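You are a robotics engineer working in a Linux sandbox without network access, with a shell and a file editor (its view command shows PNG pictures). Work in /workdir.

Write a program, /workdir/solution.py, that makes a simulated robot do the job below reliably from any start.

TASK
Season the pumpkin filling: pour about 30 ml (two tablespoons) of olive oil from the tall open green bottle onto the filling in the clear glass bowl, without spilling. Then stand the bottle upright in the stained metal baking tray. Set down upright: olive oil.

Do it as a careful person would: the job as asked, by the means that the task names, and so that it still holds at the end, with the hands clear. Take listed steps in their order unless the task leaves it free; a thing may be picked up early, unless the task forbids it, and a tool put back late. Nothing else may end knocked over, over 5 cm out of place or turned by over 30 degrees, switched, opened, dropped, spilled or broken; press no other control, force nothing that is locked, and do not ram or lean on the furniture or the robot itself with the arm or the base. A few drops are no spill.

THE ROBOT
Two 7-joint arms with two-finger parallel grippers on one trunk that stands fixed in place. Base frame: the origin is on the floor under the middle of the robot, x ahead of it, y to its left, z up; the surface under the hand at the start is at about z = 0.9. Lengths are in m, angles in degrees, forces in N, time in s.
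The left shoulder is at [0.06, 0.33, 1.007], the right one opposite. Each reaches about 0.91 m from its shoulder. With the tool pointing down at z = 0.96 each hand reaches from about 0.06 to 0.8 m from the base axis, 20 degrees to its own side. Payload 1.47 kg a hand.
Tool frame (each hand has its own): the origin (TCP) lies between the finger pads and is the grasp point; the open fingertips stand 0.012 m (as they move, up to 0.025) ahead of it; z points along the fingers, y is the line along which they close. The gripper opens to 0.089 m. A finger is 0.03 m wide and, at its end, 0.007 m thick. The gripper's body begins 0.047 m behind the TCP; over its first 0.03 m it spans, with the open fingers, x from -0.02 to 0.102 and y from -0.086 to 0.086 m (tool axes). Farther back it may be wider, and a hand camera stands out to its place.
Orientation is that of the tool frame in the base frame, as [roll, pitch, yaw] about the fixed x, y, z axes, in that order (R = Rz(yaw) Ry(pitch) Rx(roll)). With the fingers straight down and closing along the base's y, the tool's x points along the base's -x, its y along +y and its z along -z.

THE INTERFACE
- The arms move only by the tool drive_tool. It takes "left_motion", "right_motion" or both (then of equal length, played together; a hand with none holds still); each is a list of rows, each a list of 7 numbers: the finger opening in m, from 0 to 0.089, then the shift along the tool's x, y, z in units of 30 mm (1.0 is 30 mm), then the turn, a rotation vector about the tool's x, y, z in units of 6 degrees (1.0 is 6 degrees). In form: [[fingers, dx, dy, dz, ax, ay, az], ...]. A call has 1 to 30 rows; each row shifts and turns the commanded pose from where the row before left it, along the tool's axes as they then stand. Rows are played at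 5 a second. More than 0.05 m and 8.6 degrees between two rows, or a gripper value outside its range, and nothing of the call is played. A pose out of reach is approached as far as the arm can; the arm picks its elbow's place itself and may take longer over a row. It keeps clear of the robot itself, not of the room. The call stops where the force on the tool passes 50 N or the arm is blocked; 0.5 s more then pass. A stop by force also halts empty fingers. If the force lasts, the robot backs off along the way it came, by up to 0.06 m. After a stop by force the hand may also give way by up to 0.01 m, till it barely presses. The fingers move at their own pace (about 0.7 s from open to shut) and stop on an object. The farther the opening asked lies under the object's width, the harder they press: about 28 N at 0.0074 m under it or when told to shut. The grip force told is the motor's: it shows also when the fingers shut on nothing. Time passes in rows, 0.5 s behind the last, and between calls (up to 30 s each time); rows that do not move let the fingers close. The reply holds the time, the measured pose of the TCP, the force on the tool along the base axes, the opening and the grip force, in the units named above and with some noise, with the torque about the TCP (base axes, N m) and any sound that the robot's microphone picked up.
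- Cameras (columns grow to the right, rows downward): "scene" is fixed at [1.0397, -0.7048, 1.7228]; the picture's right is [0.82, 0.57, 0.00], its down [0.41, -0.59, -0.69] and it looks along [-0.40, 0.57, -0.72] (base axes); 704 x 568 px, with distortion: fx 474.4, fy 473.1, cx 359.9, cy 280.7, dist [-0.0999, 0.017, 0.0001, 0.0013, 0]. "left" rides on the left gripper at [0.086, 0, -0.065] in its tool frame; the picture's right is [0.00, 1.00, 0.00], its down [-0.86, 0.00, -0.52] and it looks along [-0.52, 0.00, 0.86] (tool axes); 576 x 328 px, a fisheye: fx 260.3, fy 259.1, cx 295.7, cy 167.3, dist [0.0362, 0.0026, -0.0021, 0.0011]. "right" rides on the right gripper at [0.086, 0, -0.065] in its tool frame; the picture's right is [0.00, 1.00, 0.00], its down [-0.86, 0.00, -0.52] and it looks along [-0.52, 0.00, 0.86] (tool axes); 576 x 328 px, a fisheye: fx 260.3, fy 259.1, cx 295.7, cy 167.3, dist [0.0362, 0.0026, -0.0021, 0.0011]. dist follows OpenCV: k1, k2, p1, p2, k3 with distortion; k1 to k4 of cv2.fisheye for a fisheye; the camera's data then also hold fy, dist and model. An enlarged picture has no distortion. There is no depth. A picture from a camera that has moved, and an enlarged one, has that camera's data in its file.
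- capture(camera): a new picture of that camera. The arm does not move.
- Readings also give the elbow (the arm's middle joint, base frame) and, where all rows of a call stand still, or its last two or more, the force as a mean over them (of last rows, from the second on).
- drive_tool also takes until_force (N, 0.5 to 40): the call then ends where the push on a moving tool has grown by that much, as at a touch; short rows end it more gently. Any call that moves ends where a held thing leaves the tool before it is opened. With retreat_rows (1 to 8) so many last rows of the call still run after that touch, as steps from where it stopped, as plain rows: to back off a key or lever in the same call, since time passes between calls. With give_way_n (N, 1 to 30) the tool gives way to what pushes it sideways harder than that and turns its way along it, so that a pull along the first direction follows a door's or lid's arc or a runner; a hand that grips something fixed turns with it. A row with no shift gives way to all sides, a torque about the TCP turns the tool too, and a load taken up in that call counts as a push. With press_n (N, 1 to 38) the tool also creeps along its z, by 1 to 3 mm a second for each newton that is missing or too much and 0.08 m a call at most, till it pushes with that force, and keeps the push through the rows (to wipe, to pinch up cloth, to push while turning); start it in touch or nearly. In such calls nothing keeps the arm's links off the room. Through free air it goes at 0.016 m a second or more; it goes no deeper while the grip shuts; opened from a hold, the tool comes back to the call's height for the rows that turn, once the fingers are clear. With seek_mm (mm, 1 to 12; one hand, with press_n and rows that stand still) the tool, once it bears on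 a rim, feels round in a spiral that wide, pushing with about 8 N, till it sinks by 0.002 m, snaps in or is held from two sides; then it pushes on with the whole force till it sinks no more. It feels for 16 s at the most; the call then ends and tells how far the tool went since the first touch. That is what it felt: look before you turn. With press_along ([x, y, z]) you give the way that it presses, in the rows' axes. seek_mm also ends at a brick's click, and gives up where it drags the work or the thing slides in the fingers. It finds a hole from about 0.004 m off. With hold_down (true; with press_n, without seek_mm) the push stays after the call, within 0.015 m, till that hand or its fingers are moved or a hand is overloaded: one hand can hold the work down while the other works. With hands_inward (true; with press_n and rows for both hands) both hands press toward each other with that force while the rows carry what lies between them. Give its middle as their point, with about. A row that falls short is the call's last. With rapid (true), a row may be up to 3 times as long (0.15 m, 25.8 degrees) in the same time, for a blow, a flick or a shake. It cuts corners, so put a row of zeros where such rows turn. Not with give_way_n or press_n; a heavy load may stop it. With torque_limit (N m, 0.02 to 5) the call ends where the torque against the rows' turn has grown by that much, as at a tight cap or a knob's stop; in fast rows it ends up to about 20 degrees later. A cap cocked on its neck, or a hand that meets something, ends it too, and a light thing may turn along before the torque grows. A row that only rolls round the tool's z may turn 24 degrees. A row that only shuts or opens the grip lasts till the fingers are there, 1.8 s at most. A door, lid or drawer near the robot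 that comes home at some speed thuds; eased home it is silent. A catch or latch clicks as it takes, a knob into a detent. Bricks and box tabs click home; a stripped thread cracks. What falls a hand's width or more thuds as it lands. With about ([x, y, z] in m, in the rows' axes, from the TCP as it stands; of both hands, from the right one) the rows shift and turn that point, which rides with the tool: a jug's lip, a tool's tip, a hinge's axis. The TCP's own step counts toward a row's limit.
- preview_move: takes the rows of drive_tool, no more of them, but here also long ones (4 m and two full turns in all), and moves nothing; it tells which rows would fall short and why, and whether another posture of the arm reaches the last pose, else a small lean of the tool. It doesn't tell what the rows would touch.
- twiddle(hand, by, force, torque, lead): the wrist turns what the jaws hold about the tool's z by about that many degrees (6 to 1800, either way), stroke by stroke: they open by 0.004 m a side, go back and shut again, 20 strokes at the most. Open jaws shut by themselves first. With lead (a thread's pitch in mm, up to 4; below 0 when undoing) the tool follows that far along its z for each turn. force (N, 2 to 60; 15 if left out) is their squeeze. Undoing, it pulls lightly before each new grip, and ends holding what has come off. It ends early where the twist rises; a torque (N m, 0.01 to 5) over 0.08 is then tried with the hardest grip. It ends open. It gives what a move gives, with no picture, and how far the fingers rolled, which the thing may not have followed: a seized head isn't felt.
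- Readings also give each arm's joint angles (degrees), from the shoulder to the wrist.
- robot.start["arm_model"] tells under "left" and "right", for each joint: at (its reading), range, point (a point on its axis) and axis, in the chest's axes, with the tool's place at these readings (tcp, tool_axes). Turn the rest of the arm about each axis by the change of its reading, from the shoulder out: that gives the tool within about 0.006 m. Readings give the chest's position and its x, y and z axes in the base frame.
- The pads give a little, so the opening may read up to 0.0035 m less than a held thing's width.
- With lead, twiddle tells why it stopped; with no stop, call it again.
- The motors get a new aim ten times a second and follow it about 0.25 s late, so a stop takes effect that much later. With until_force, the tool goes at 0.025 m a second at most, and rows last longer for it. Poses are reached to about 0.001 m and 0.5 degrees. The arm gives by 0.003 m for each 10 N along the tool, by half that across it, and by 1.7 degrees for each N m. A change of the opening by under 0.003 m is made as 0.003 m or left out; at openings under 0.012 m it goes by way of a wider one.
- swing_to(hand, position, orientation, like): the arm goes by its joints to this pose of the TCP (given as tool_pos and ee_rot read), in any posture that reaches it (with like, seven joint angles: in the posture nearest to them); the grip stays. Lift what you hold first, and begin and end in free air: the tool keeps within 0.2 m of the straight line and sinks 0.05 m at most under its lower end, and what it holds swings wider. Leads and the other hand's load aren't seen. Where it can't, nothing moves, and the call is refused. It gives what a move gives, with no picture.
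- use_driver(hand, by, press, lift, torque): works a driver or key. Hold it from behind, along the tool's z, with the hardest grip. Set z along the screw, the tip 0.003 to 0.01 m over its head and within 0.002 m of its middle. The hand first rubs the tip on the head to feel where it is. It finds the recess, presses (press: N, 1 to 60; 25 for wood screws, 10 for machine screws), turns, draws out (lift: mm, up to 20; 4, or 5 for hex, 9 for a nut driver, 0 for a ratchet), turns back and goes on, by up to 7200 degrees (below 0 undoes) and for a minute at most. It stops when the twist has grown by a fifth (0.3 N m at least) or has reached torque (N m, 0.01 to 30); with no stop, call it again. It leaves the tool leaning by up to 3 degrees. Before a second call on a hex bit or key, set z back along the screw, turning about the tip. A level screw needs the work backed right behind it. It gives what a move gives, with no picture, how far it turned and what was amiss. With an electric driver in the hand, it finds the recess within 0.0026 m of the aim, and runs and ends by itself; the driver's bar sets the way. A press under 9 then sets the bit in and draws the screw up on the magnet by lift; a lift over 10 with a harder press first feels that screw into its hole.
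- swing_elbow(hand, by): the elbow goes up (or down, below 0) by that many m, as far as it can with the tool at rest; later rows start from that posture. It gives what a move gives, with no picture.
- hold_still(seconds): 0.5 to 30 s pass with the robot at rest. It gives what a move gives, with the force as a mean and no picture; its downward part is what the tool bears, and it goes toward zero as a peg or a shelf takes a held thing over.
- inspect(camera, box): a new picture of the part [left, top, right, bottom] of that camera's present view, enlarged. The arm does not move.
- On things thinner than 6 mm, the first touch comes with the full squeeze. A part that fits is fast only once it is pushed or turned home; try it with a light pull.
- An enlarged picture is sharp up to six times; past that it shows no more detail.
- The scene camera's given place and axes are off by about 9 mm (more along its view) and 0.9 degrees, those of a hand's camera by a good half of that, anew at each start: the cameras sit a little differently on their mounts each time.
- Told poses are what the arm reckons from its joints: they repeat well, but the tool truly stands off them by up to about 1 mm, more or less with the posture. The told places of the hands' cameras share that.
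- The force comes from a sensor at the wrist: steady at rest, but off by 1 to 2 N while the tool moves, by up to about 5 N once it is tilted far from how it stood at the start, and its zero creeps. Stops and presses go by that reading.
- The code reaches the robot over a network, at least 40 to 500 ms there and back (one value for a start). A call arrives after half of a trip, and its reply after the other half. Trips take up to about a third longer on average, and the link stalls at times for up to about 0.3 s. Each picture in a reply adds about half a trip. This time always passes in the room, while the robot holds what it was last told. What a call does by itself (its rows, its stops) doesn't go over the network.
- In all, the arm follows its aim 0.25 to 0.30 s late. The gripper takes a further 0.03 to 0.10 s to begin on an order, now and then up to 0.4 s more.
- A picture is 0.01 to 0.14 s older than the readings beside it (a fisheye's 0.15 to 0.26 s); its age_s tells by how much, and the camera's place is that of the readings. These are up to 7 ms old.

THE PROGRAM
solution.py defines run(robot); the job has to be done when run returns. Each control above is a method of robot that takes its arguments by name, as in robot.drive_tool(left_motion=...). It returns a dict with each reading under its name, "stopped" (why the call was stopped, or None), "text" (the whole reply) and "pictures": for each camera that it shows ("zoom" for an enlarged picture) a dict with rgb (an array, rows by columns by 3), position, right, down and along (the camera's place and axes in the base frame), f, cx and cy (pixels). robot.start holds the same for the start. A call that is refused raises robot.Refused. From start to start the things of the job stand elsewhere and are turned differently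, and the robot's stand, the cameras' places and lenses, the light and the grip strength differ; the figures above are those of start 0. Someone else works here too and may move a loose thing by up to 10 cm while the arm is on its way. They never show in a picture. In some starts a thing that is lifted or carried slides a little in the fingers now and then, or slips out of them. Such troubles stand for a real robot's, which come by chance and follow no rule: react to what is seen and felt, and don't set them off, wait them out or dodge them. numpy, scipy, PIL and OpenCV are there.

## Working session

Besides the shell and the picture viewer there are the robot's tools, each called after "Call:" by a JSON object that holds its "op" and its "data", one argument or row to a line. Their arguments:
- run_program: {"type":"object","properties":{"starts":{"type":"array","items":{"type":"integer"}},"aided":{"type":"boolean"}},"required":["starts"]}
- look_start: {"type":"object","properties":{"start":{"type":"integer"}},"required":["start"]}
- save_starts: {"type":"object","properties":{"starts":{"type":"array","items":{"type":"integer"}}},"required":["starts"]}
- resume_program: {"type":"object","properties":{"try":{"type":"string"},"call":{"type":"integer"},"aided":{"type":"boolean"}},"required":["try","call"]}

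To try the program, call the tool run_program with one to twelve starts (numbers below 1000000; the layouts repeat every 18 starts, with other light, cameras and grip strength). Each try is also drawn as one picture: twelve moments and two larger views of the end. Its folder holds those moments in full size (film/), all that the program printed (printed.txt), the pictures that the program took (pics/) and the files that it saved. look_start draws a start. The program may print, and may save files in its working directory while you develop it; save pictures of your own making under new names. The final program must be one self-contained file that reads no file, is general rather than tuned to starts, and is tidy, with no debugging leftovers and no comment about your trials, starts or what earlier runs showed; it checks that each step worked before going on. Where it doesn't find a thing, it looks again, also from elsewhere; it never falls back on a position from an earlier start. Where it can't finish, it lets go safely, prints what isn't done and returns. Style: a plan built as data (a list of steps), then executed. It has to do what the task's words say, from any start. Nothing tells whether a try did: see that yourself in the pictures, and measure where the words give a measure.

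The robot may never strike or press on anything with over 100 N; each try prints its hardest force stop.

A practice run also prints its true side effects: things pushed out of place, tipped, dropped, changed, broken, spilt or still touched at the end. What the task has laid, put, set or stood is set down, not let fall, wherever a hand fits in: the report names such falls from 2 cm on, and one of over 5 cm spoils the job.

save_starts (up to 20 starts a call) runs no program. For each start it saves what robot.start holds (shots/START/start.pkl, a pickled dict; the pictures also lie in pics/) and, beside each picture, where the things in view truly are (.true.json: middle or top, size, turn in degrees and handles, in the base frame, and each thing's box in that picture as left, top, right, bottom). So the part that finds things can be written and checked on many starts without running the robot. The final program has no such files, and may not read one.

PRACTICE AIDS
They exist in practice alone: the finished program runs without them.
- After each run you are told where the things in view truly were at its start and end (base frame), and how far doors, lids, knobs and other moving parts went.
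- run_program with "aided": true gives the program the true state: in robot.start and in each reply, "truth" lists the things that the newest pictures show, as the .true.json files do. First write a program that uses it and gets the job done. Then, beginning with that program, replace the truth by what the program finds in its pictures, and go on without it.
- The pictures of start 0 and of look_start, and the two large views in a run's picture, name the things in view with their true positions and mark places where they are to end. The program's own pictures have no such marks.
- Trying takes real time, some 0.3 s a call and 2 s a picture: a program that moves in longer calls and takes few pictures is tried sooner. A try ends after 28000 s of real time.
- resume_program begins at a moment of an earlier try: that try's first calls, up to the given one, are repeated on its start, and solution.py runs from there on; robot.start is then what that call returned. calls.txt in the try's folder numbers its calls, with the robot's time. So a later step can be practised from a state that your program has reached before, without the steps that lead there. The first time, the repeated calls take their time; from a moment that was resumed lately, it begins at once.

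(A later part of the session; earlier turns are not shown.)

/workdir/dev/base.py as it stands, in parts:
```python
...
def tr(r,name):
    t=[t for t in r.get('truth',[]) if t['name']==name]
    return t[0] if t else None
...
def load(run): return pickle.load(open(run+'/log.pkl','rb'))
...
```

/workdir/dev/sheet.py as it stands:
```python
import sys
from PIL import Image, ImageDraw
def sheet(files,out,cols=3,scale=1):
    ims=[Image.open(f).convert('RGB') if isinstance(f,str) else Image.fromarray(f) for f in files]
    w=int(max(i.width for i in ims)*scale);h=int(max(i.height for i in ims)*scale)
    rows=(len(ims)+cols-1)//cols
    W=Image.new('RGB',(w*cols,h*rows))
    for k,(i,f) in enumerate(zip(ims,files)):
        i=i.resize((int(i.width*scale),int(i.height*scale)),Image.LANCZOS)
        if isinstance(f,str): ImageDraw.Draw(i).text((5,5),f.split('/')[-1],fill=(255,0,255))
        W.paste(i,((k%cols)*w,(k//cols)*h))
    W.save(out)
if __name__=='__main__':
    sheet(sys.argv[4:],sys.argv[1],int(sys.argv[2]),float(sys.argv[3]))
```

Call:
{"op": "run_program", "data": {
  "starts": [408,113,57,110],
  "aided": true
}}

```text
start 408: the program ran to its end; ended at 134 s after 71 calls; force stops 0; side effects: none; picture: runs/024_start408/film.png
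truly, at the start (base frame, m): olive oil bottle middle [0.403, 0.104, 1.044], turned 76.0 degrees; glass mixing bowl middle [0.703, 0.102, 0.951], turned -90.0 degrees; baking tray top [0.684, -0.295, 0.902], turned 97.0 degrees; lid middle [0.4, -0.3, 0.91], turned -90.0 degrees
truly, at the end (base frame, m): olive oil bottle middle [0.653, -0.283, 1.046], turned 75.0 degrees; glass mixing bowl middle [0.703, 0.102, 0.951], turned -90.0 degrees; baking tray top [0.684, -0.295, 0.902], turned 97.0 degrees; burnt pumpkin scrap middle [0.604, -0.438, 0.904], turned 96.0 degrees; stained baking tray middle [0.684, -0.295, 0.912], turned 97.0 degrees; piece of pasta dough middle [0.569, -0.58, 0.916]; piece of pasta dough middle [0.688, -0.595, 0.917]; lid middle [0.4, -0.3, 0.91], turned -90.0 degrees; egg middle [0.816, -0.618, 0.928], turned 107.0 degrees; piece of pasta dough middle [0.573, -0.683, 0.916]; piece of pasta dough middle [0.682, -0.689, 0.917]
L 142.8 m 0.68 n 3 held 124
L 133.8 m 0.27 n 1 held 127
Tipped to 88.2 degrees: 27 ml poured so far.
L 132.8 m 0.58 n 1 held 130
Tipped to 87.0 degrees: 30 ml poured so far.
Done: about 30 ml poured, and the bottle stands in the tray.
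t 133.8 right

start 113: the program ran to its end; ended at 132 s after 75 calls; force stops 0; side effects: none; picture: runs/024_start113/film.png
truly, at the start (base frame, m): olive oil bottle middle [0.496, 0.082, 1.044], turned -114.0 degrees; glass mixing bowl middle [0.703, 0.102, 0.951], turned -90.0 degrees; baking tray top [0.689, -0.26, 0.902], turned -89.0 degrees; lid middle [0.4, -0.3, 0.91], turned -90.0 degrees
truly, at the end (base frame, m): olive oil bottle middle [0.683, -0.269, 1.046], turned -114.0 degrees; glass mixing bowl middle [0.703, 0.102, 0.951], turned -90.0 degrees; baking tray top [0.689, -0.26, 0.902], turned -89.0 degrees; stained baking tray middle [0.689, -0.26, 0.912], turned -89.0 degrees; piece of pasta dough middle [0.569, -0.58, 0.916]; piece of pasta dough middle [0.688, -0.595, 0.917]; lid middle [0.4, -0.3, 0.91], turned -90.0 degrees; burnt pumpkin scrap middle [0.782, -0.126, 0.904], turned -90.0 degrees
L 138.8 m 0.57 n 3 held 124
L 131.3 m 0.70 n 1 held 124
Tipped to 88.5 degrees: 22 ml poured so far.
L 128.5 m 0.79 n 1 held 124
Tipped to 87.9 degrees: 30 ml poured so far.
Done: about 30 ml poured, and the bottle stands in the tray.
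t 131.7 right

start 57: the program ran to its end; ended at 243 s after 140 calls; force stops 0; side effects: none; picture: runs/024_start57/film.png
truly, at the start (base frame, m): olive oil bottle middle [0.325, -0.011, 1.044], turned -122.0 degrees; glass mixing bowl middle [0.703, 0.052, 0.951], turned -90.0 degrees; baking tray top [0.689, -0.31, 0.902], turned -89.0 degrees; lid middle [0.4, -0.35, 0.91], turned -90.0 degrees
truly, at the end (base frame, m): olive oil bottle middle [0.66, -0.294, 1.046], turned -58.0 degrees; glass mixing bowl middle [0.703, 0.052, 0.951], turned -90.0 degrees; stained baking tray middle [0.689, -0.31, 0.912], turned -89.0 degrees; burnt pumpkin scrap middle [0.782, -0.176, 0.904], turned -90.0 degrees; lid middle [0.4, -0.35, 0.91], turned -90.0 degrees; pumpkin filling middle [0.698, 0.051, 0.932]
Could not carry the bottle to the bowl: the left hand did not arrive (stopped in row 4 (left hand): the force on the tool changed by as much as was asked; the commanded pose now lies on the row's line, as far along as the tool got).
Could not recover: the left hand did not arrive (stopped in row 4 (left hand): the force on the tool changed by as much as was asked; the commanded pose now lies on the row's line, as far along as the tool got).
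Could not carry the bottle to the bowl: the left hand did not arrive (stopped in row 5 (left hand): the force on the tool changed by as much as was asked; the commanded pose now lies on the row's line, as far along as the tool got).
L 180.8 m 0.83 n 15 held 128
L 173.0 m 0.69 n 1 held 130
Tipped to 85.1 degrees: 23 ml poured so far.
L 170.8 m 1.08 n 1 held 140
Tipped to 84.4 degrees: 30 ml poured so far.
Done: about 30 ml poured, and the bottle stands in the tray.
t 242.8 left

start 110: the program ran to its end; ended at 145 s after 84 calls; force stops 0; side effects: none; picture: runs/024_start110/film.png
truly, at the start (base frame, m): olive oil bottle middle [0.289, -0.074, 1.044], turned -75.0 degrees; glass mixing bowl middle [0.702, 0.052, 0.951], turned -90.0 degrees; baking tray top [0.689, -0.31, 0.902], turned -89.0 degrees; lid middle [0.4, -0.35, 0.91], turned -90.0 degrees; right table drawer middle [0.429, -0.25, 0.778], slid to 0.0 (shut 0.0, open 0.36)
truly, at the end (base frame, m): olive oil bottle middle [0.291, -0.078, 1.044], turned -77.0 degrees; glass mixing bowl middle [0.702, 0.052, 0.951], turned -90.0 degrees; baking tray top [0.689, -0.31, 0.902], turned -89.0 degrees; lid middle [0.4, -0.35, 0.91], turned -90.0 degrees
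truly, parts that move: right table drawer slides from 0 (shut) to 360 (open) mm: 0 at the start, 0 to 0 on the way, 0 at the end
L 176.3 m 0.89 n 4 held 131
L 169.0 m 0.72 n 1 held 138
Tipped to 85.4 degrees: 22 ml poured so far.
L 166.0 m 0.72 n 1 held 144
Tipped to 84.9 degrees: 30 ml poured so far.
Could not carry the bottle to the tray: the right hand did not arrive (stopped in row 5 (right hand): the force on the tool changed by as much as was asked; the commanded pose now lies on the row's line, as far along as the tool got).
Could not recover: the right hand did not arrive (stopped in row 10 (right hand): the force on the tool changed by as much as was asked; the commanded pose now lies on the row's line, as far along as the tool got).
Could not recover: the right hand did not arrive (stopped in row 4 (right hand): the force on the tool changed by as much as was asked; the commanded pose now lies on the row's line, as far along as the tool got).
Not done: carry the bottle to the tray; set the bottle down in the tray; let go of the bottle; see that the bottle stands in the tray; take the hand clear. About 30 ml are poured.
t 144.6 right
```

```bash
cp /workdir/dev/good_v3.py /workdir/solution.py; cd /workdir/dev; ls; diff <(cat p[0-5]_*.py) good_v3.py; cat build.sh; cat base.py; ls /workdir/runs | tail -20
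```

```text
aid1.py
aid2.py
base.py
build.sh
cache_003_start4_mounts.pkl
cache_005_start58_mounts.pkl
cache_006_start18_mounts.pkl
cache_006_start19_mounts.pkl
cache_006_start20_mounts.pkl
cache_006_start21_mounts.pkl
cache_006_start23_mounts.pkl
cache_006_start24_mounts.pkl
cache_006_start25_mounts.pkl
cache_006_start26_mounts.pkl
cache_006_start28_mounts.pkl
cache_006_start29_mounts.pkl
cache_006_start30_mounts.pkl
e1.py
e2.py
e3.py
ev.py
feas.py
feas2.py
feas3.py
feas4.py
feas5.py
feas6.py
fing.pkl
fing.py
fing2.py
flow.pkl
flow.py
flow2.py
flowrows.pkl
force.py
good_v1.py
good_v2.py
good_v3.py
hand_data.py
hviews.pkl
ikfit.py
inhand.pkl
inhand2.pkl
j1.py
j2.py
j3.py
j4.py
j5.py
jdata.pkl
k1.py
k2.py
kin.py
lens.npy
lens.py
lens2.py
lib.py
m1.py
m10.py
m11.py
m12.py
m13.py
m14.py
m15.py
m16.py
m17.py
m18.py
m2.py
m3.py
m4.py
m5.py
m6.py
m7.py
m8.py
m9.py
mode_blind.py
mode_bowl.py
mode_cal.py
mode_cramped.py
mode_label.py
mode_label2.py
mode_moved.py
mode_rim.py
mode_scan.py
mode_spill.py
old_p0b.txt
old_p3b.txt
old_p4.txt
old_p4b.txt
old_p5b.txt
onset.py
p0_head.py
p1_plan.py
p2_view.py
p3_see.py
p4_gauge.py
p5_job.py
pick.py
prof.py
prof2.py
q1.py
r1.npy
r1.py
ref.pkl
rel.py
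s2.py
sheet.py
show.py
sil.pkl
sil.py
sil2.pkl
sil2.py
slips.py
spheres.py
t1.py
t10.py
t11.py
t12.py
t13.py
t14.py
t15.py
t2.py
t3.py
t4.py
t5.py
t6.py
t7.py
t8.py
t9.py
topview.py
true_ml.json
v1.py
v2.py
v3.py
v4.py
v5.py
v6.py
v7.py
v8.py
views.pkl
z2.py
zapp.pkl
zdata.pkl
zdata.py
31c31
< LEAST_WEIGHT, TOUCH = 3.5, 4.0
---
> LEAST_WEIGHT = 3.5
877c877
<     def follow(self, hand, poses, **options):
---
>     def follow(self, hand, poses):
879c879
<         stopped = self.drive(hand, poses, **options)
---
>         stopped = self.drive(hand, poses)
883,884c883,884
<     def move(self, hand, goals, step=0.025, angle=6.0, **options):
<         self.follow(hand, through(self.pose(hand), goals, step=step, angle=angle), **options)
---
>     def move(self, hand, goals, step=0.025, angle=6.0):
>         self.follow(hand, through(self.pose(hand), goals, step=step, angle=angle))
1091c1091
<     """Take the upright bottle along a level route, just over the things on the table, and stop at any touch."""
---
>     """Take the upright bottle along a level route, just over the things on the table."""
1093,1096c1093
<     start, *goals = [(at(place, height), axes) for place, axes in [job.pose] + route]
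<     if job.pose[0][2] < height - 0.004:
<         job.arms.move(job.hand, [start], step=0.01)
<     job.arms.move(job.hand, goals, step=0.02, angle=5, until_force=TOUCH)
---
>     job.arms.move(job.hand, [(at(place, height), axes) for place, axes in [job.pose] + route], step=0.02, angle=5)
1221c1218
<         if job.arms.drive(job.hand, way, until_force=TOUCH):
---
>         if job.arms.drive(job.hand, way, until_force=4):
1228,1232d1224
< def is_perched(job):
<     """Whether the bottle's foot is seen to be higher than the table and the tray's floor."""
<     return see_hold(job) is not None and job.pose[0][2] - job.held_at > TRAY_FLOOR + 0.01
< 
< 
1236c1228,1229
<     if is_perched(job):
---
>     if see_hold(job) and job.pose[0][2] - job.held_at > TRAY_FLOOR + 0.01:
>         carry(job, [])
1271c1264
<     if job.hand_is == "holding" and (is_perched(job) or bears_bottle(job)):
---
>     if job.hand_is == "holding" and bears_bottle(job):
1329,1336c1322,1328
<     """Run a remedy, a second time if need be, and tell whether it worked."""
<     for _ in range(2):
<         try:
<             remedy(job)
<             return True
<         except Trouble as trouble:
<             print(f"Could not recover: {trouble}.")
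<     return False
---
>     """Run a remedy, and tell whether it worked."""
>     try:
>         remedy(job)
>     except Trouble as trouble:
>         print(f"Could not recover: {trouble}.")
>         return False
>     return True
#!/bin/bash
cd /workdir/dev; cat p0_head.py p1_plan.py p2_view.py p3_see.py p4_gauge.py p5_job.py "$@" > /workdir/solution.py; python -m pyflakes /workdir/solution.py 2>/dev/null; python -c "import ast;ast.parse(open('/workdir/solution.py').read())" && wc -l /workdir/solution.py
import pickle,json,time,sys,glob,os
for _f in sorted(glob.glob('/workdir/dev/p[0-4]_*.py')): exec(compile(open(_f).read(),_f,'exec'))
from sheet import sheet
def euler(e): return Rotation.from_euler('xyz',e,degrees=True).as_matrix()
def tr(r,name):
    t=[t for t in r.get('truth',[]) if t['name']==name]
    return t[0] if t else None
def u8(a): return np.clip(a,0,255).astype(np.uint8)
def load(run): return pickle.load(open(run+'/log.pkl','rb'))
def pose_of(now,h): return np.array(now[h+'_tool_pos']),euler(now[h+'_ee_rot'])
def runs(pat='006'): return sorted(glob.glob(f'/workdir/runs/{pat}_start*'),key=lambda r:(r.split('/')[-1][:3],int(r.split('start')[-1])))
def short(run): return run.split('/')[-1].replace('_start','/')
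def pic(l): return list(l[3]['pictures'].values())[0]
def label(im,t):
    im=np.ascontiguousarray(u8(im)); cv2.putText(im,t,(3,14),cv2.FONT_HERSHEY_SIMPLEX,0.5,(255,0,255),1,cv2.LINE_AA); return im
from PIL import Image
def mounts(run):
    f=run+'/mounts.pkl'
    if not os.path.exists(f):
        L=load(run); res={}
        for h in HANDS:
            m=Mount({'rgb':np.array(Image.open(f'{run}/pics/000_{h}.png').convert('RGB'))})
            ls=[l for l in L if l[0]=='capture' and l[2]['camera']==h and l[4][h+'_finger_gap']>0.087][:4]
            for l in ls[:-1]: m.brightest=np.maximum(m.brightest,pic(l)['rgb'])
            if ls: m.learn(pic(ls[-1]),pose_of(ls[-1][4],h))
            res[h]=m.offset
        pickle.dump(res,open(f.replace('/runs/','/dev/cache_').replace('/mounts','_mounts'),'wb')); return res
def mounts_c(run):
    f='/workdir/dev/cache_'+run.split('/')[-1]+'_mounts.pkl'
    return pickle.load(open(f,'rb')) if os.path.exists(f) else mounts(run)
_M={}
def models():
    if not _M:
        d=pickle.load(open('/workdir/shots/0/start.pkl','rb')); _M.update({h:ArmModel(d,h) for h in HANDS})
    return _M
def view_of(run,l):
    c=l[2]['camera']; M=models()
    v=View(pic(l))
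    if c!='scene': v.eye=v.eye+pose_of(l[4],c)[1]@mounts_c(run)[c]
    return v
def view2(l):
    v=View(pic(l)); c=l[2]['camera']
    if c!='scene': v.eye=v.eye+pose_of(l[4],c)[1]@l[7]['mounts'][c]
    return v
def held_views(L):
    return [(i,l) for i,l in enumerate(L) if l[0]=='capture' and l[2]['camera']==l[6] and l[4][l[6]+'_finger_gap']<0.08]
def gauge_of(L,i):
    g=Gauge.__new__(Gauge); st=L[min(i+1,len(L)-1)][7]; g.first_eye,g.first_held_at=st['first_eye'],st['first_held']; return g
def mk(d):
    v=View.__new__(View); v.__dict__.update(d); v.rgb=np.float32(v.rgb); return v
020_start57
020_start62
021_start400
021_start401
021_start402
021_start403
021_start404
021_start405
021_start406
021_start407
021_start408
021_start409
021_start410
021_start411
022_start408
023_start408
024_start110
024_start113
024_start408
024_start57
```

```bash
cd /workdir/dev; cat p0_head.py; cat p5_job.py
```

```text
"""Pour about 30 ml of olive oil onto the filling, then stand the bottle in the baking tray."""
import itertools
import warnings
from dataclasses import dataclass, replace

import cv2
import numpy as np
from scipy.ndimage import gaussian_filter1d
from scipy.spatial.transform import Rotation

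# The things (m). Heights on the bottle count from its bottom.
TABLE_Z = 0.9
BOTTLE_HEIGHT, BOTTLE_HALF, BOTTLE_CORNER, NECK_RADIUS = 0.288, 0.0305, 0.0143, 0.0135
SHOULDER_HEIGHTS = np.linspace(0.19, 0.23, 9)
SHOULDER_WIDTHS = np.array([1.0, 0.99, 0.92, 0.785, 0.625, 0.445, 0.265, 0.08, 0.0])
BOWL_RADIUS, BOWL_TOP, FILLING_Z = 0.112, 1.001, 0.945
TRAY_HALF, TRAY_TOP, TRAY_FLOOR = (0.226, 0.161), 0.925, 0.902
CLUTTER_TOP = 0.93

# How the bottle is handled (m, degrees, N).
GRIP_HEIGHT = 0.125
STANDOFF = 0.10
HOVER_PITCH = 25.0
# Grasps are sought in tiers: (stand-off, skews against the bottle's face, the worth that ends the search).
GRASP_TIERS = ((STANDOFF, (0,), 0.7), (0.075, (0,), 0.2), (0.075, (7, -7), 0.1), (0.075, (14, -14), 0.0))
CARRY_GAP = 0.045
OPEN, SHUT = 0.089, 0.0
LEG_POSES = 8
LIFT_SLIDE, POUR_SLIDE, CARRY_SLIDE = 0.012, 0.03, 0.045
BOTTLE_MOVED, BOWL_MOVED = 0.025, 0.035
LEAST_WEIGHT, TOUCH = 3.5, 4.0
MOST_SETBACKS = 20

# The pour (ml, m, degrees).
POUR_ML, POUR_SLACK = 30.0, 2.0
FIRST_SHARE = 0.7
ML_PER_M = 2970.0
ONSET_EMPTY, ONSET_PER_M = 96.2, 82.0
FLOW_ML, FLOW_POWER = 0.86, 2.45
# The glass shifts a line of sight: (heights at which it enters the bottle, the shift along the level).
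GLASS_BEND = ((0.1898, 0.1968, 0.222), (-0.0041, 0.0014, 0.0005))
DWELL_ROWS = 8
MOST_GOES = 6

# The robot.
WATCH_HEIGHT = 1.29
WATCH_POSTS = (((0.25, 0.42, 1.38), (0.48, -0.05, 0.95)), ((0.45, 0.48, 1.36), (0.42, -0.05, 0.95)))
ROW_SHIFT, ROW_TURN, ROWS_A_CALL = 0.03, np.radians(6), 30
HANDS = ("right", "left")
CAMERAS = ("scene",) + HANDS
CAMERA_PLACE = np.array([0.086, 0.0, -0.065])
CAMERA_AXES = Rotation.from_matrix([[0, 1, 0], [-0.856, 0, -0.517], [-0.517, 0, 0.856]]).as_matrix()
UP = np.array([0.0, 0.0, 1.0])


class Trouble(Exception):
    """A step did not work out."""


class Awkward(Trouble):
    """A step did not work out with this grasp; another one may do."""


class Hopeless(Trouble):
    """A step did not work out, and trying it again would do harm."""


# ---------------------------------------------------------------- geometry

def unit(v):
    return np.asarray(v, float) / np.linalg.norm(v)


def heading(azimuth):
    return np.array([np.cos(np.radians(azimuth)), np.sin(np.radians(azimuth)), 0.0])


def wrap(angle, period=360.0):
    return (angle + period / 2) % period - period / 2


def at(xy, z):
    return np.array([xy[0], xy[1], z])


def turn(vector):
    return cv2.Rodrigues(np.asarray(vector, float))[0]


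def turn_between(first, second):
    """Rotation vector (base axes) that takes one orientation to another."""
    return Rotation.from_matrix(second @ first.T).as_rotvec()


def level_hand(azimuth, roll=0.0):
    """Tool axes with the fingers level along an azimuth, the camera on top, then rolled."""
    z = heading(azimuth)
    return np.column_stack([UP, np.cross(z, UP), z]) @ turn([0, 0, np.radians(roll)])


def azimuth_of(axes):
    return np.degrees(np.arctan2(axes[1, 2], axes[0, 2]))


def alike(first, second, distance, angle):
    """Whether two poses lie within a distance and an angle of each other."""
    turned = np.degrees(np.linalg.norm(turn_between(first[1], second[1])))
    return np.linalg.norm(first[0] - second[0]) < distance and turned < angle


def well_inside(tray, place, margin):
    """Whether a place lies at least a margin inside the tray's outer edge."""
    offset = at(place[:2] - tray[0], 0)
    return all(abs(offset @ heading(tray[1] + 90 * i)) < TRAY_HALF[i] - margin for i in (0, 1))


def line(start, goal, step=0.03, angle=8.0):
    """Evenly spaced poses from one pose (left out) to another."""
    shift, spin = goal[0] - start[0], turn_between(start[1], goal[1])
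    count = int(np.ceil(max(np.linalg.norm(shift) / step, np.degrees(np.linalg.norm(spin)) / angle, 1e-6)))
    return [(start[0] + shift * t, turn(spin * t) @ start[1]) for t in np.arange(1, count + 1) / count]


def through(start, goals, **spacing):
    return [pose for a, b in zip([start] + goals, goals) for pose in line(a, b, **spacing)]



# ---------------------------------------------------------------- the robot's controls

class Hardware:
    """The robot's controls, in terms of poses."""

    def __init__(self, robot):
        self.robot, self.now = robot, dict(robot.start)
        self.models = {hand: ArmModel(robot.start, hand) for hand in HANDS}
        self.openings = dict.fromkeys(HANDS, OPEN)
        self.mounts = {hand: Mount(robot.start["pictures"][hand]) for hand in HANDS}

    def call(self, control, **arguments):
        try:
            reply = getattr(self.robot, control)(**arguments)
        except self.robot.Refused as refusal:
            raise Trouble(f"{control} was refused: {refusal}") from refusal
        self.now.update(reply)
        return reply

    def pose(self, hand):
        angles = self.now[f"{hand}_ee_rot"]
        return np.array(self.now[f"{hand}_tool_pos"]), Rotation.from_euler("xyz", angles, degrees=True).as_matrix()

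    def joints(self, hand):
        return np.radians(self.now[f"{hand}_joint angles"])

    def balls(self, hand):
        return self.models[hand].balls(self.joints(hand))

    def drive(self, hand, poses, **options):
        """Drive through poses, one a row. Gives the reason if it was stopped."""
        rows = [[self.openings[hand], *(a[1].T @ (b[0] - a[0]) / ROW_SHIFT).tolist(),
                 *(a[1].T @ turn_between(a[1], b[1]) / ROW_TURN).tolist()]
                for a, b in zip([self.pose(hand)] + poses, poses)]
        for first in range(0, len(rows), ROWS_A_CALL):
            reply = self.call("drive_tool", **{f"{hand}_motion": rows[first:first + ROWS_A_CALL]}, **options)
            if reply["stopped"]:
                return reply["stopped"]
        return None

    def follow(self, hand, poses, **options):
        """Drive through poses in free air, and make sure that the hand arrived."""
        stopped = self.drive(hand, poses, **options)
        if stopped or not alike(self.pose(hand), poses[-1], 0.008, 3.0):
            raise Trouble(f"the {hand} hand did not arrive ({stopped or 'out of reach'})")

    def move(self, hand, goals, step=0.025, angle=6.0, **options):
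        self.follow(hand, through(self.pose(hand), goals, step=step, angle=angle), **options)

    def swing(self, hand, goal):
        """Go straight to a set of joint angles, in stages that are too short to stray."""
        start = self.joints(hand)
        stages = int(np.abs(goal - start).max() / np.radians(60)) + 1
        for joints in np.linspace(start, goal, stages + 1)[1:]:
            tcp, axes = self.models[hand].forward(joints)[:2]
            with warnings.catch_warnings():
                warnings.simplefilter("ignore")  # Level hands lie at the roll-pitch-yaw singularity.
                angles = Rotation.from_matrix(axes).as_euler("xyz", degrees=True)
            reply = self.call("swing_to", hand=hand, position=tcp.tolist(), orientation=angles.tolist(),
                              like=np.degrees(joints).tolist())
            if reply["stopped"]:
                raise Trouble(f"the {hand} arm was stopped ({reply['stopped']})")

    def fingers(self, hand, opening):
        """Open or shut the fingers. Gives the gap that is left between them."""
        self.openings[hand] = opening
        self.drive(hand, [self.pose(hand)])
        return self.now[f"{hand}_finger_gap"]

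    def upward_force(self, hand):
        return self.call("hold_still", seconds=0.6)[f"{hand}_mean force"][2]

    def view(self, camera, picture):
        view = View(picture)
        if camera in HANDS:
            view.eye += self.pose(camera)[1] @ self.mounts[camera].offset
        return view

    def look(self, camera):
        picture = self.call("capture", camera=camera)["pictures"][camera]
        if camera in HANDS and self.openings[camera] == OPEN:
            self.mounts[camera].learn(picture, self.pose(camera))
        return self.view(camera, picture)

    def zoom(self, camera, view, point, radius):
        """An enlarged picture of a ball-shaped place, from a camera that has not moved since it took view."""
        middle = view.project(point)
        half = view.focal[0] * radius / np.linalg.norm(point - view.eye)
        box = np.concatenate([np.clip(middle - half, 0, view.size - 20), np.clip(middle + half, 20, view.size)])
        reply = self.call("inspect", camera=camera, box=[int(edge) for edge in box])
        return self.view(camera, reply["pictures"]["zoom"])


# ---------------------------------------------------------------- the job

class Job:
    """What is known and what has been done so far."""

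    def __init__(self, robot):
        self.arms = Hardware(robot)
        self.bottle = self.bowl = self.tray = None
        self.watching = {}
        self.grasp = self.gauge = self.station = None
        self.given_up = []
        self.hand_is = "away"
        self.label_ahead = False
        self.tare = 0.0
        self.held_at = GRIP_HEIGHT
        self.trail = []
        self.oil = Oil()
        self.poured = 0.0

    @property
    def hand(self):
        return self.grasp.hand

    @property
    def idle(self):
        return HANDS[1 - HANDS.index(self.hand)]

    @property
    def pose(self):
        return self.arms.pose(self.hand)

    def arm(self, **things):
        """The working arm's model, what it has to keep clear of, and its joints."""
        room = Room(self.arms.balls(self.idle), self.bowl, **things)
        return self.arms.models[self.hand], room, self.arms.joints(self.hand)

    def has_poured(self):
        return self.poured > POUR_ML - POUR_SLACK

    def is_finished(self):
        """Whether a new look over the table has shown that nothing is left to do."""
        return self.has_poured() and self.hand_is == "away" and well_inside(self.tray, self.bottle.xy, 0.045)


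def zoom_on_bottle(arms, hand, view, bottle):
    return arms.zoom(hand, view, at(bottle.xy, TABLE_Z + 0.11), 0.16)


def zoom_on_bowl(arms, hand, view, bowl):
    return arms.zoom(hand, view, at(bowl, BOWL_TOP - 0.02), 0.22)


def look_over_table(job):
    """Find the three things with all cameras; if one is missing, look again from other places."""
    arms = job.arms
    for eye, target in WATCH_POSTS:
        for hand, side in zip(HANDS, (-1, 1)):
            (tcp, axes), post = arms.pose(hand), watch_pose(np.multiply(eye, (1, side, 1)), target)
            arms.move(hand, [(at(0.3 * tcp + 0.7 * post[0], WATCH_HEIGHT), axes), post])
            job.watching[hand] = arms.joints(hand)
        views = [arms.look(camera) for camera in CAMERAS]
        rough, heap, tray = spot_bottle(views), spot_filling(views), find_tray(views)
        closer = [zoom_on_bottle(arms, hand, view, rough) for hand, view in zip(HANDS, views[1:])]
        bottle = fit_bottle(closer, rough, 0.03)
        bowl = fit_bowl([zoom_on_bowl(arms, hand, view, heap) for hand, view in zip(HANDS, views[1:])], [heap])
        missing = [name for name, thing in (("bottle", bottle), ("bowl", bowl), ("tray", tray)) if thing is None]
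        if not missing:
            job.bottle, job.bowl, job.tray = face_clear_side(closer, bottle), bowl, tray
            return
    raise Trouble(f"no {' and no '.join(missing)} in sight")


def faces_label(bottle, azimuth):
    return abs(wrap(azimuth - bottle.yaw, 180)) > 45


def reach_over_bottle(job):
    """Choose the arm and the side, best one where the oil shows through clear glass, and go above it."""
    def liking(option):
        failures = sum(other.hand == option.hand and abs(wrap(other.azimuth - option.azimuth)) < 30
                       for other in job.given_up if np.linalg.norm(other.place - option.place) < BOTTLE_MOVED)
        return (0.7 if faces_label(job.bottle, option.azimuth) else 1.0) * 0.4 ** failures

    joints = {hand: job.arms.joints(hand) for hand in HANDS}
    grasp = plan_grasp(job.arms.models, joints, job.bottle.xy, job.bottle.yaw, job.bowl, job.tray, liking)
    if grasp is None:
        raise Trouble("neither arm has room to take the bottle")
    job.grasp, job.hand_is = grasp, "above"
    job.arms.swing(job.hand, grasp.hover)


def look_at_bottle(job):
    """The standing bottle as the open hand sees it or, if it does not show from above, as the other hand does."""
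    arms = job.arms
    bottle = fit_bottle([arms.look(job.hand)], job.bottle, 0.12)
    if bottle is None and job.hand_is == "above":
        bottle = fit_bottle([zoom_on_bottle(arms, job.idle, arms.look(job.idle), job.bottle)], job.bottle, 0.12)
    if bottle is None or np.linalg.norm(bottle.xy - job.bottle.xy) > BOTTLE_MOVED:
        raise Awkward("the bottle is not seen where it was")
    return bottle


def line_up(job):
    """Bring the open hand square behind the bottle, looking anew after every larger move."""
    grasp = job.grasp
    for _ in range(5):
        bottle, here = look_at_bottle(job), job.pose
        azimuth = azimuth_of(here[1]) + wrap(bottle.yaw + grasp.skew - azimuth_of(here[1]), 90)
        hover, near, around = grasp_poses(bottle.xy, azimuth, grasp.standoff)
        route = [hover, near] if job.hand_is == "above" else [near]
        model, room, joints = job.arm(bottle=bottle.xy)
        least, joints = rehearse(model, room, joints, through(here, route))
        if min(least, rehearse_entry(model, room, joints, near, around)[0]) <= 0:
            raise Awkward("the bottle stands awkwardly for this grasp")
        job.bottle, job.label_ahead, job.hand_is = bottle, faces_label(bottle, azimuth), "behind"
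        job.arms.move(job.hand, route)
        if alike(here, near, 0.015, 6.0):
            return
    raise Trouble("the bottle does not stay in one place")


def grip_bottle(job):
    arms, (tcp, axes) = job.arms, job.pose
    job.hand_is = "around"
    arms.move(job.hand, [(tcp + job.grasp.standoff * axes[:, 2], axes)], step=0.015)
    job.tare = arms.upward_force(job.hand)
    gap = arms.fingers(job.hand, SHUT)
    if not 2 * BOTTLE_HALF - 0.006 < gap < 2 * BOTTLE_HALF + 0.012:
        raise Trouble(f"the fingers shut to {1000 * gap:.0f} mm, which is not the bottle's width")
    job.gauge = Gauge(arms.look(job.hand), job.pose)
    job.held_at = job.gauge.first_held_at
    if job.gauge.clearness < 0.5:
        raise Trouble("the bottle is not seen square between the fingers")


def bears_bottle(job):
    return job.tare - job.arms.upward_force(job.hand) > LEAST_WEIGHT


def see_hold(job):
    """See at what height the upright bottle is held, and note what shows of the oil. Gives the view, or None."""
    view = job.arms.look(job.hand)
    reading = job.gauge.read(view, job.pose)
    if reading is None:
        return None
    job.held_at = reading[0]
    job.oil.sightings[-1].append(reading[1])
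    return view


def check_hold(job, slide_limit=np.inf):
    """Feel and see that the bottle still hangs well in the fingers. Gives the view."""
    view = see_hold(job) if bears_bottle(job) else None
    if view is None:
        raise Trouble("the bottle has slipped from the grip")
    if job.held_at > GRIP_HEIGHT + slide_limit:
        raise Trouble(f"the bottle has slid {1000 * (job.held_at - GRIP_HEIGHT):.0f} mm down in the fingers")
    return view


def carry(job, route):
    """Take the upright bottle along a level route, just over the things on the table, and stop at any touch."""
    height = TABLE_Z + CARRY_GAP + job.held_at
    start, *goals = [(at(place, height), axes) for place, axes in [job.pose] + route]
    if job.pose[0][2] < height - 0.004:
        job.arms.move(job.hand, [start], step=0.01)
    job.arms.move(job.hand, goals, step=0.02, angle=5, until_force=TOUCH)


def carry_one_leg(job, route):
    """Carry the bottle along the next short stretch of a route, and note the way back. Gives the rest."""
    job.trail.append(job.pose)
    carry(job, route[:LEG_POSES])
    job.trail += route[:LEG_POSES][:-1]
    return route[LEG_POSES:]


def lift_bottle(job):
    job.hand_is, job.trail = "holding", []
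    tcp, axes = job.pose
    job.arms.move(job.hand, [(tcp + CARRY_GAP * UP, axes)], step=0.01)
    check_hold(job, LIFT_SLIDE)


def look_at_bowl(job):
    """Check the hold, and give where the bowl is now, or None if it is hidden."""
    own, scene, other = check_hold(job, POUR_SLIDE), job.arms.look("scene"), job.arms.look(job.idle)
    closer = zoom_on_bowl(job.arms, job.idle, other, job.bowl)
    return fit_bowl([own, scene, closer], [spot_filling([own, scene, other]), job.bowl])


def carry_to_bowl(job):
    """Carry the bottle beside the bowl in short legs, and take a new way if the bowl has been moved."""
    route = None
    for _ in range(15):
        bowl = look_at_bowl(job)
        if bowl is not None and np.linalg.norm(bowl - job.bowl) > BOWL_MOVED:
            job.bowl, route = bowl, None
        if route is None:
            plan = plan_pour(*job.arm(held_at=job.held_at), job.tray)
            if plan is None:
                raise Awkward("there is no room to pour with this grasp")
            route, job.station = through(job.pose, plan[1], step=0.02, angle=10), plan[2:]
        if not route:
            if bowl is None:
                raise Awkward("the bowl is not to be seen")
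            job.bowl = bowl
            return
        route = carry_one_leg(job, route)
    raise Trouble("the bowl does not stay in one place")


def tip_bottle(job, tilt):
    """Tip the bottle over the bowl for a moment and right it again."""
    def poses(tilts):
        return [pour_pose(job.bowl, *job.station, angle, job.held_at) for angle in tilts]

    try:
        job.arms.move(job.hand, poses([0]))
        job.arms.follow(job.hand, poses([*np.linspace(0, tilt - 11, 15)[1:], tilt - 7]))
        flowing = [tilt - 3] + [tilt] * (1 + DWELL_ROWS) + [tilt - 3]
        job.arms.follow(job.hand, poses([*flowing, *np.linspace(tilt - 8, 0, 15)]))
    finally:
        left = np.degrees(np.arccos(min(job.pose[1][2, 0], 1.0)))
        if left > 3:
            job.arms.follow(job.hand, poses(np.linspace(left, 0, 16)[1:]))


def read_level(job):
    """The oil's level; where it is in doubt, the bottle is raised to see it against another background."""
    for _ in range(2):
        if job.oil.account()[2] > 0.15:
            break
        tcp, axes = job.pose
        job.arms.move(job.hand, [(tcp + 0.02 * UP, axes)], step=0.01)
        check_hold(job)
    level, job.poured, _ = job.oil.account()
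    return level


def pour(job):
    """Pour in short goes, reading the oil's level after each, until the amount is right."""
    level = read_level(job)
    while not job.has_poured():
        if len(job.oil.tilts) == MOST_GOES:
            raise Hopeless("the oil does not come out as it should")
        tilt = tilt_for(level, (POUR_ML - job.poured) * (1.0 if job.oil.tilts else FIRST_SHARE))
        job.oil.note_go(tilt)
        tip_bottle(job, tilt)
        check_hold(job)
        level = read_level(job)
        print(f"Tipped to {tilt:.1f} degrees: {job.poured:.0f} ml poured so far.")
        if not job.has_poured():
            bowl = look_at_bowl(job)
            if bowl is None or np.linalg.norm(bowl - job.bowl) > BOWL_MOVED:
                carry_to_bowl(job)
            else:
                job.bowl = bowl


def look_at_tray(job):
    """Note and give where the tray is now, or give None if it is hidden."""
    tray = find_tray([job.arms.look(camera) for camera in ("scene", job.idle)], job.tray)
    job.tray = tray or job.tray
    return tray


def carry_to_tray(job):
    """Carry the bottle over the tray in short legs, and go after the tray if it has been moved."""
    look_at_tray(job)
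    for _ in range(4):
        plan = plan_set_down(*job.arm(held_at=job.held_at), job.tray)
        if plan is None:
            raise Awkward("the tray is out of reach with this grasp")
        route = through(job.pose, plan[1], step=0.02, angle=10)
        while route:
            route = carry_one_leg(job, route)
            check_hold(job, CARRY_SLIDE if route else np.inf)
        look_at_tray(job)
        if well_inside(job.tray, job.pose[0], 0.08):
            return
    raise Trouble("the tray does not stay in one place")


def lower_bottle(job):
    """Lower the bottle, the last of the way very slowly, until what lies under it takes its weight."""
    for depth in (0.008, 0.02, 0.02):
        tcp, axes = job.pose
        standing = TABLE_Z + job.held_at
        close, lowest = (at(tcp, min(tcp[2], standing + 0.01)), axes), (at(tcp, standing - depth), axes)
        way = line((tcp, axes), close, step=0.005) + line(close, lowest, step=0.0015)
        if job.arms.drive(job.hand, way, until_force=TOUCH):
            job.arms.drive(job.hand, [(job.pose[0] - 0.0015 * UP, axes)])
        if not bears_bottle(job):
            return
    raise Trouble("nothing takes the bottle's weight")


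def is_perched(job):
    """Whether the bottle's foot is seen to be higher than the table and the tray's floor."""
    return see_hold(job) is not None and job.pose[0][2] - job.held_at > TRAY_FLOOR + 0.01


def set_down(job):
    """Lower the bottle, and make sure that it is the tray's floor that it has met."""
    lower_bottle(job)
    if is_perched(job):
        raise Trouble("the bottle has met something higher than the tray's floor")


def let_go(job):
    """Open the fingers and draw them back from the standing bottle."""
    if job.arms.fingers(job.hand, OPEN) < OPEN - 0.01:
        raise Trouble("the fingers do not open")
    job.hand_is, (tcp, axes) = "around", job.pose
    job.bottle = Bottle(tcp[:2], azimuth_of(axes) + 90 * job.label_ahead)
    job.arms.move(job.hand, [(tcp - job.grasp.standoff * axes[:, 2], axes)], step=0.015)
    job.hand_is = "behind"


def check_result(job):
    view = job.arms.look(job.hand)
    bottle, tray = fit_bottle([view], job.bottle, 0.03), look_at_tray(job) or find_tray([view], job.tray)
    if bottle is None or tray is None or not well_inside(tray, bottle.xy, 0.045):
        raise Trouble("the bottle is not seen standing in the tray")


def rise(job):
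    """Take the empty hand up and away from the bottle, as far as there is room."""
    tcp, axes = job.pose
    model, room, joints = job.arm()
    way = line(job.pose, grasp_poses(tcp + job.grasp.standoff * axes[:, 2], azimuth_of(axes), job.grasp.standoff)[0])
    while way and rehearse(model, room, joints, way, -0.3)[0] <= -0.3:
        way.pop()
    job.hand_is = "above"
    if way:
        job.arms.follow(job.hand, way)


def release(job):
    """Stand a held bottle back where it was taken from, and get the fingers off it."""
    if job.hand_is == "holding" and (is_perched(job) or bears_bottle(job)):
        while job.trail:
            carry(job, job.trail[::-1][:LEG_POSES])
            del job.trail[-LEG_POSES:]
            see_hold(job)
        lower_bottle(job)
    if job.hand_is in ("holding", "around"):
        let_go(job)


def withdraw(job):
    """Take the working arm back to where it watches the table from."""
    release(job)
    if job.hand_is == "behind":
        rise(job)
    if job.hand_is == "above":
        job.arms.swing(job.hand, job.watching[job.hand])
        job.hand_is = "away"


def give_up_grasp(job):
    job.given_up.append(job.grasp)
    withdraw(job)


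def withdraw_on_the_spot(job):
    """Stand a held bottle down right where it is, and withdraw."""
    job.trail = []
    withdraw(job)


@dataclass(frozen=True)
class Step:
    """One step of the plan. If it fails, remedy is run and the plan goes on from the step resume."""
    name: str
    action: object
    remedy: object
    resume: object
    needless: object = Job.is_finished


PLAN = [
    Step("find the bottle, the bowl and the tray", look_over_table, withdraw, look_over_table, lambda job: False),
    Step("reach over the bottle", reach_over_bottle, withdraw, look_over_table),
    Step("line up with the bottle", line_up, withdraw, look_over_table),
    Step("grip the bottle", grip_bottle, release, line_up),
    Step("lift the bottle", lift_bottle, release, line_up),
    Step("carry the bottle to the bowl", carry_to_bowl, release, line_up, Job.has_poured),
    Step("pour the oil onto the filling", pour, release, line_up, Job.has_poured),
    Step("carry the bottle to the tray", carry_to_tray, release, line_up),
    Step("set the bottle down in the tray", set_down, release, line_up),
    Step("let go of the bottle", let_go, release, check_result),
    Step("see that the bottle stands in the tray", check_result, withdraw, look_over_table),
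    Step("take the hand clear", rise, release, check_result),
]


def recover(job, remedy):
    """Run a remedy, a second time if need be, and tell whether it worked."""
    for _ in range(2):
        try:
            remedy(job)
            return True
        except Trouble as trouble:
            print(f"Could not recover: {trouble}.")
    return False


def run(robot):
    job, index, setbacks = Job(robot), 0, 0
    while index < len(PLAN):
        step = PLAN[index]
        try:
            if not step.needless(job):
                step.action(job)
            index += 1
        except Trouble as trouble:
            print(f"Could not {step.name}: {trouble}.")
            setbacks += 1
            if isinstance(trouble, Awkward):
                step = replace(step, remedy=give_up_grasp, resume=look_over_table)
            if isinstance(trouble, Hopeless) or setbacks > MOST_SETBACKS or not recover(job, step.remedy):
                break
            index = [other.action for other in PLAN].index(step.resume)
    else:
        print(f"Done: about {job.poured:.0f} ml poured, and the bottle stands in the tray.")
        return
    if not recover(job, withdraw):
        recover(job, withdraw_on_the_spot)
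    undone = [step.name for step in PLAN[index:] if not step.needless(job)]
    print(f"Not done: {'; '.join(undone)}. About {job.poured:.0f} ml are poured.")
```

```bash
cd /workdir/dev; cat aid2.py; for s in 57 110; do echo == $s; cat /workdir/runs/024_start$s/printed.txt | head -40; done
cat > g1.py <<'E'
from base import *
for s in sys.argv[1:]:
    L=load('/workdir/runs/'+s)
    print('==',s)
    for i,l in enumerate(L):
        if l[0] in('drive_tool','hold_still') and l[6] and l[4][l[6]+'_finger_gap']<0.08:
            h=l[6]; n=l[4]
            rows=l[2].get(h+'_motion',[])
            b=tr({'truth':l[5] or []},'olive oil') if l[5] else None
            print(i,l[0],l[1][-2:] if l[1] else '',len(rows),l[2].get('until_force'),'t',n['time'],'z',round(n[h+'_tool_pos'][2],4),'F',n[h+'_wrist_force'],'M',n[h+'_moment'],(l[3].get('stopped') or '')[:90])
E
python g1.py 024_start110 | cut -c1-260
```

```text
# ================= practice logging
import pickle, inspect as _I
LOG=[]; TRUTH={}; JOB=[]; MODE={}
_call=Hardware.call
def _logged(self,control,**a):
    r=_call(self,control,**a)
    tag=[f.function for f in _I.stack(0) if f.function in {s.action.__name__ for s in PLAN}|{'release','withdraw','tip_bottle','extra','read_level','scan'}]
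    for t in r.get('truth',[]) or []:
        old=TRUTH.get(t['name']); TRUTH[t['name']]=t
        k='centre' if 'centre' in t else 'top'
        if t['name'] in ('olive oil bottle','glass mixing bowl','baking tray') and old and np.linalg.norm(np.subtract(t[k],old[k])[:2])>0.008 and not (t['name'].startswith('olive') and (JOB[0].hand_is=='holding' or 'let_go' in tag or 'check_result' in tag)):
            print('MOVED',t['name'],old[k],t[k],tag,self.now['time'])
    j=JOB[0]
    LOG.append((control,tag,a,r,{k:v for k,v in self.now.items() if k not in('pictures','text')},dict(TRUTH),j.grasp and j.hand,
                dict(held_at=j.held_at,label=j.label_ahead,bowl=j.bowl,tray=j.tray,bottle=j.bottle and (j.bottle.xy,j.bottle.yaw),station=j.station,poured=j.poured,tilts=list(j.oil.tilts),
                     mounts={h:self.mounts[h].offset.copy() for h in HANDS},first_eye=j.gauge and j.gauge.first_eye,first_held=j.gauge and j.gauge.first_held_at)))
    return r
Hardware.call=_logged
_init=Job.__init__
def _jinit(self,robot):
    _init(self,robot); JOB.append(self)
    for t in robot.start.get('truth',[]) or []: TRUTH[t['name']]=t
Job.__init__=_jinit
_rl=read_level
def read_level(job):
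    l=_rl(job); print(f'L {1000*l:.1f} m {job.oil.account()[2]:.2f} n {len(job.oil.sightings[-1])} held {1000*job.held_at:.0f}'+(' label' if job.label_ahead else '')); return l
_run=run
def run(robot):
    try: _run(robot)
    finally:
        print('t',JOB[0].arms.now['time'],JOB[0].grasp and JOB[0].hand)
        pickle.dump(LOG,open('log.pkl','wb'))
== 57
Could not carry the bottle to the bowl: the left hand did not arrive (stopped in row 4 (left hand): the force on the tool changed by as much as was asked; the commanded pose now lies on the row's line, as far along as the tool got).
Could not recover: the left hand did not arrive (stopped in row 4 (left hand): the force on the tool changed by as much as was asked; the commanded pose now lies on the row's line, as far along as the tool got).
Could not carry the bottle to the bowl: the left hand did not arrive (stopped in row 5 (left hand): the force on the tool changed by as much as was asked; the commanded pose now lies on the row's line, as far along as the tool got).
L 180.8 m 0.83 n 15 held 128
L 173.0 m 0.69 n 1 held 130
Tipped to 85.1 degrees: 23 ml poured so far.
L 170.8 m 1.08 n 1 held 140
Tipped to 84.4 degrees: 30 ml poured so far.
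Done: about 30 ml poured, and the bottle stands in the tray.
t 242.8 left
== 110
L 176.3 m 0.89 n 4 held 131
L 169.0 m 0.72 n 1 held 138
Tipped to 85.4 degrees: 22 ml poured so far.
L 166.0 m 0.72 n 1 held 144
Tipped to 84.9 degrees: 30 ml poured so far.
Could not carry the bottle to the tray: the right hand did not arrive (stopped in row 5 (right hand): the force on the tool changed by as much as was asked; the commanded pose now lies on the row's line, as far along as the tool got).
Could not recover: the right hand did not arrive (stopped in row 10 (right hand): the force on the tool changed by as much as was asked; the commanded pose now lies on the row's line, as far along as the tool got).
Could not recover: the right hand did not arrive (stopped in row 4 (right hand): the force on the tool changed by as much as was asked; the commanded pose now lies on the row's line, as far along as the tool got).
Not done: carry the bottle to the tray; set the bottle down in the tray; let go of the bottle; see that the bottle stands in the tray; take the hand clear. About 30 ml are poured.
t 144.6 right
== 024_start110Traceback (most recent call last):
  File "/workdir/dev/g1.py", line 9, in <module>
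    b=tr({'truth':l[5] or []},'olive oil') if l[5] else None
      ~~^^^^^^^^^^^^^^^^^^^^^^^^^^^^^^^^^^
  File "/workdir/dev/base.py", line 6, in tr
    t=[t for t in r.get('truth',[]) if t['name']==name]
                                       ~^^^^^^^^
TypeError: string indices must be integers, not 'str'
```

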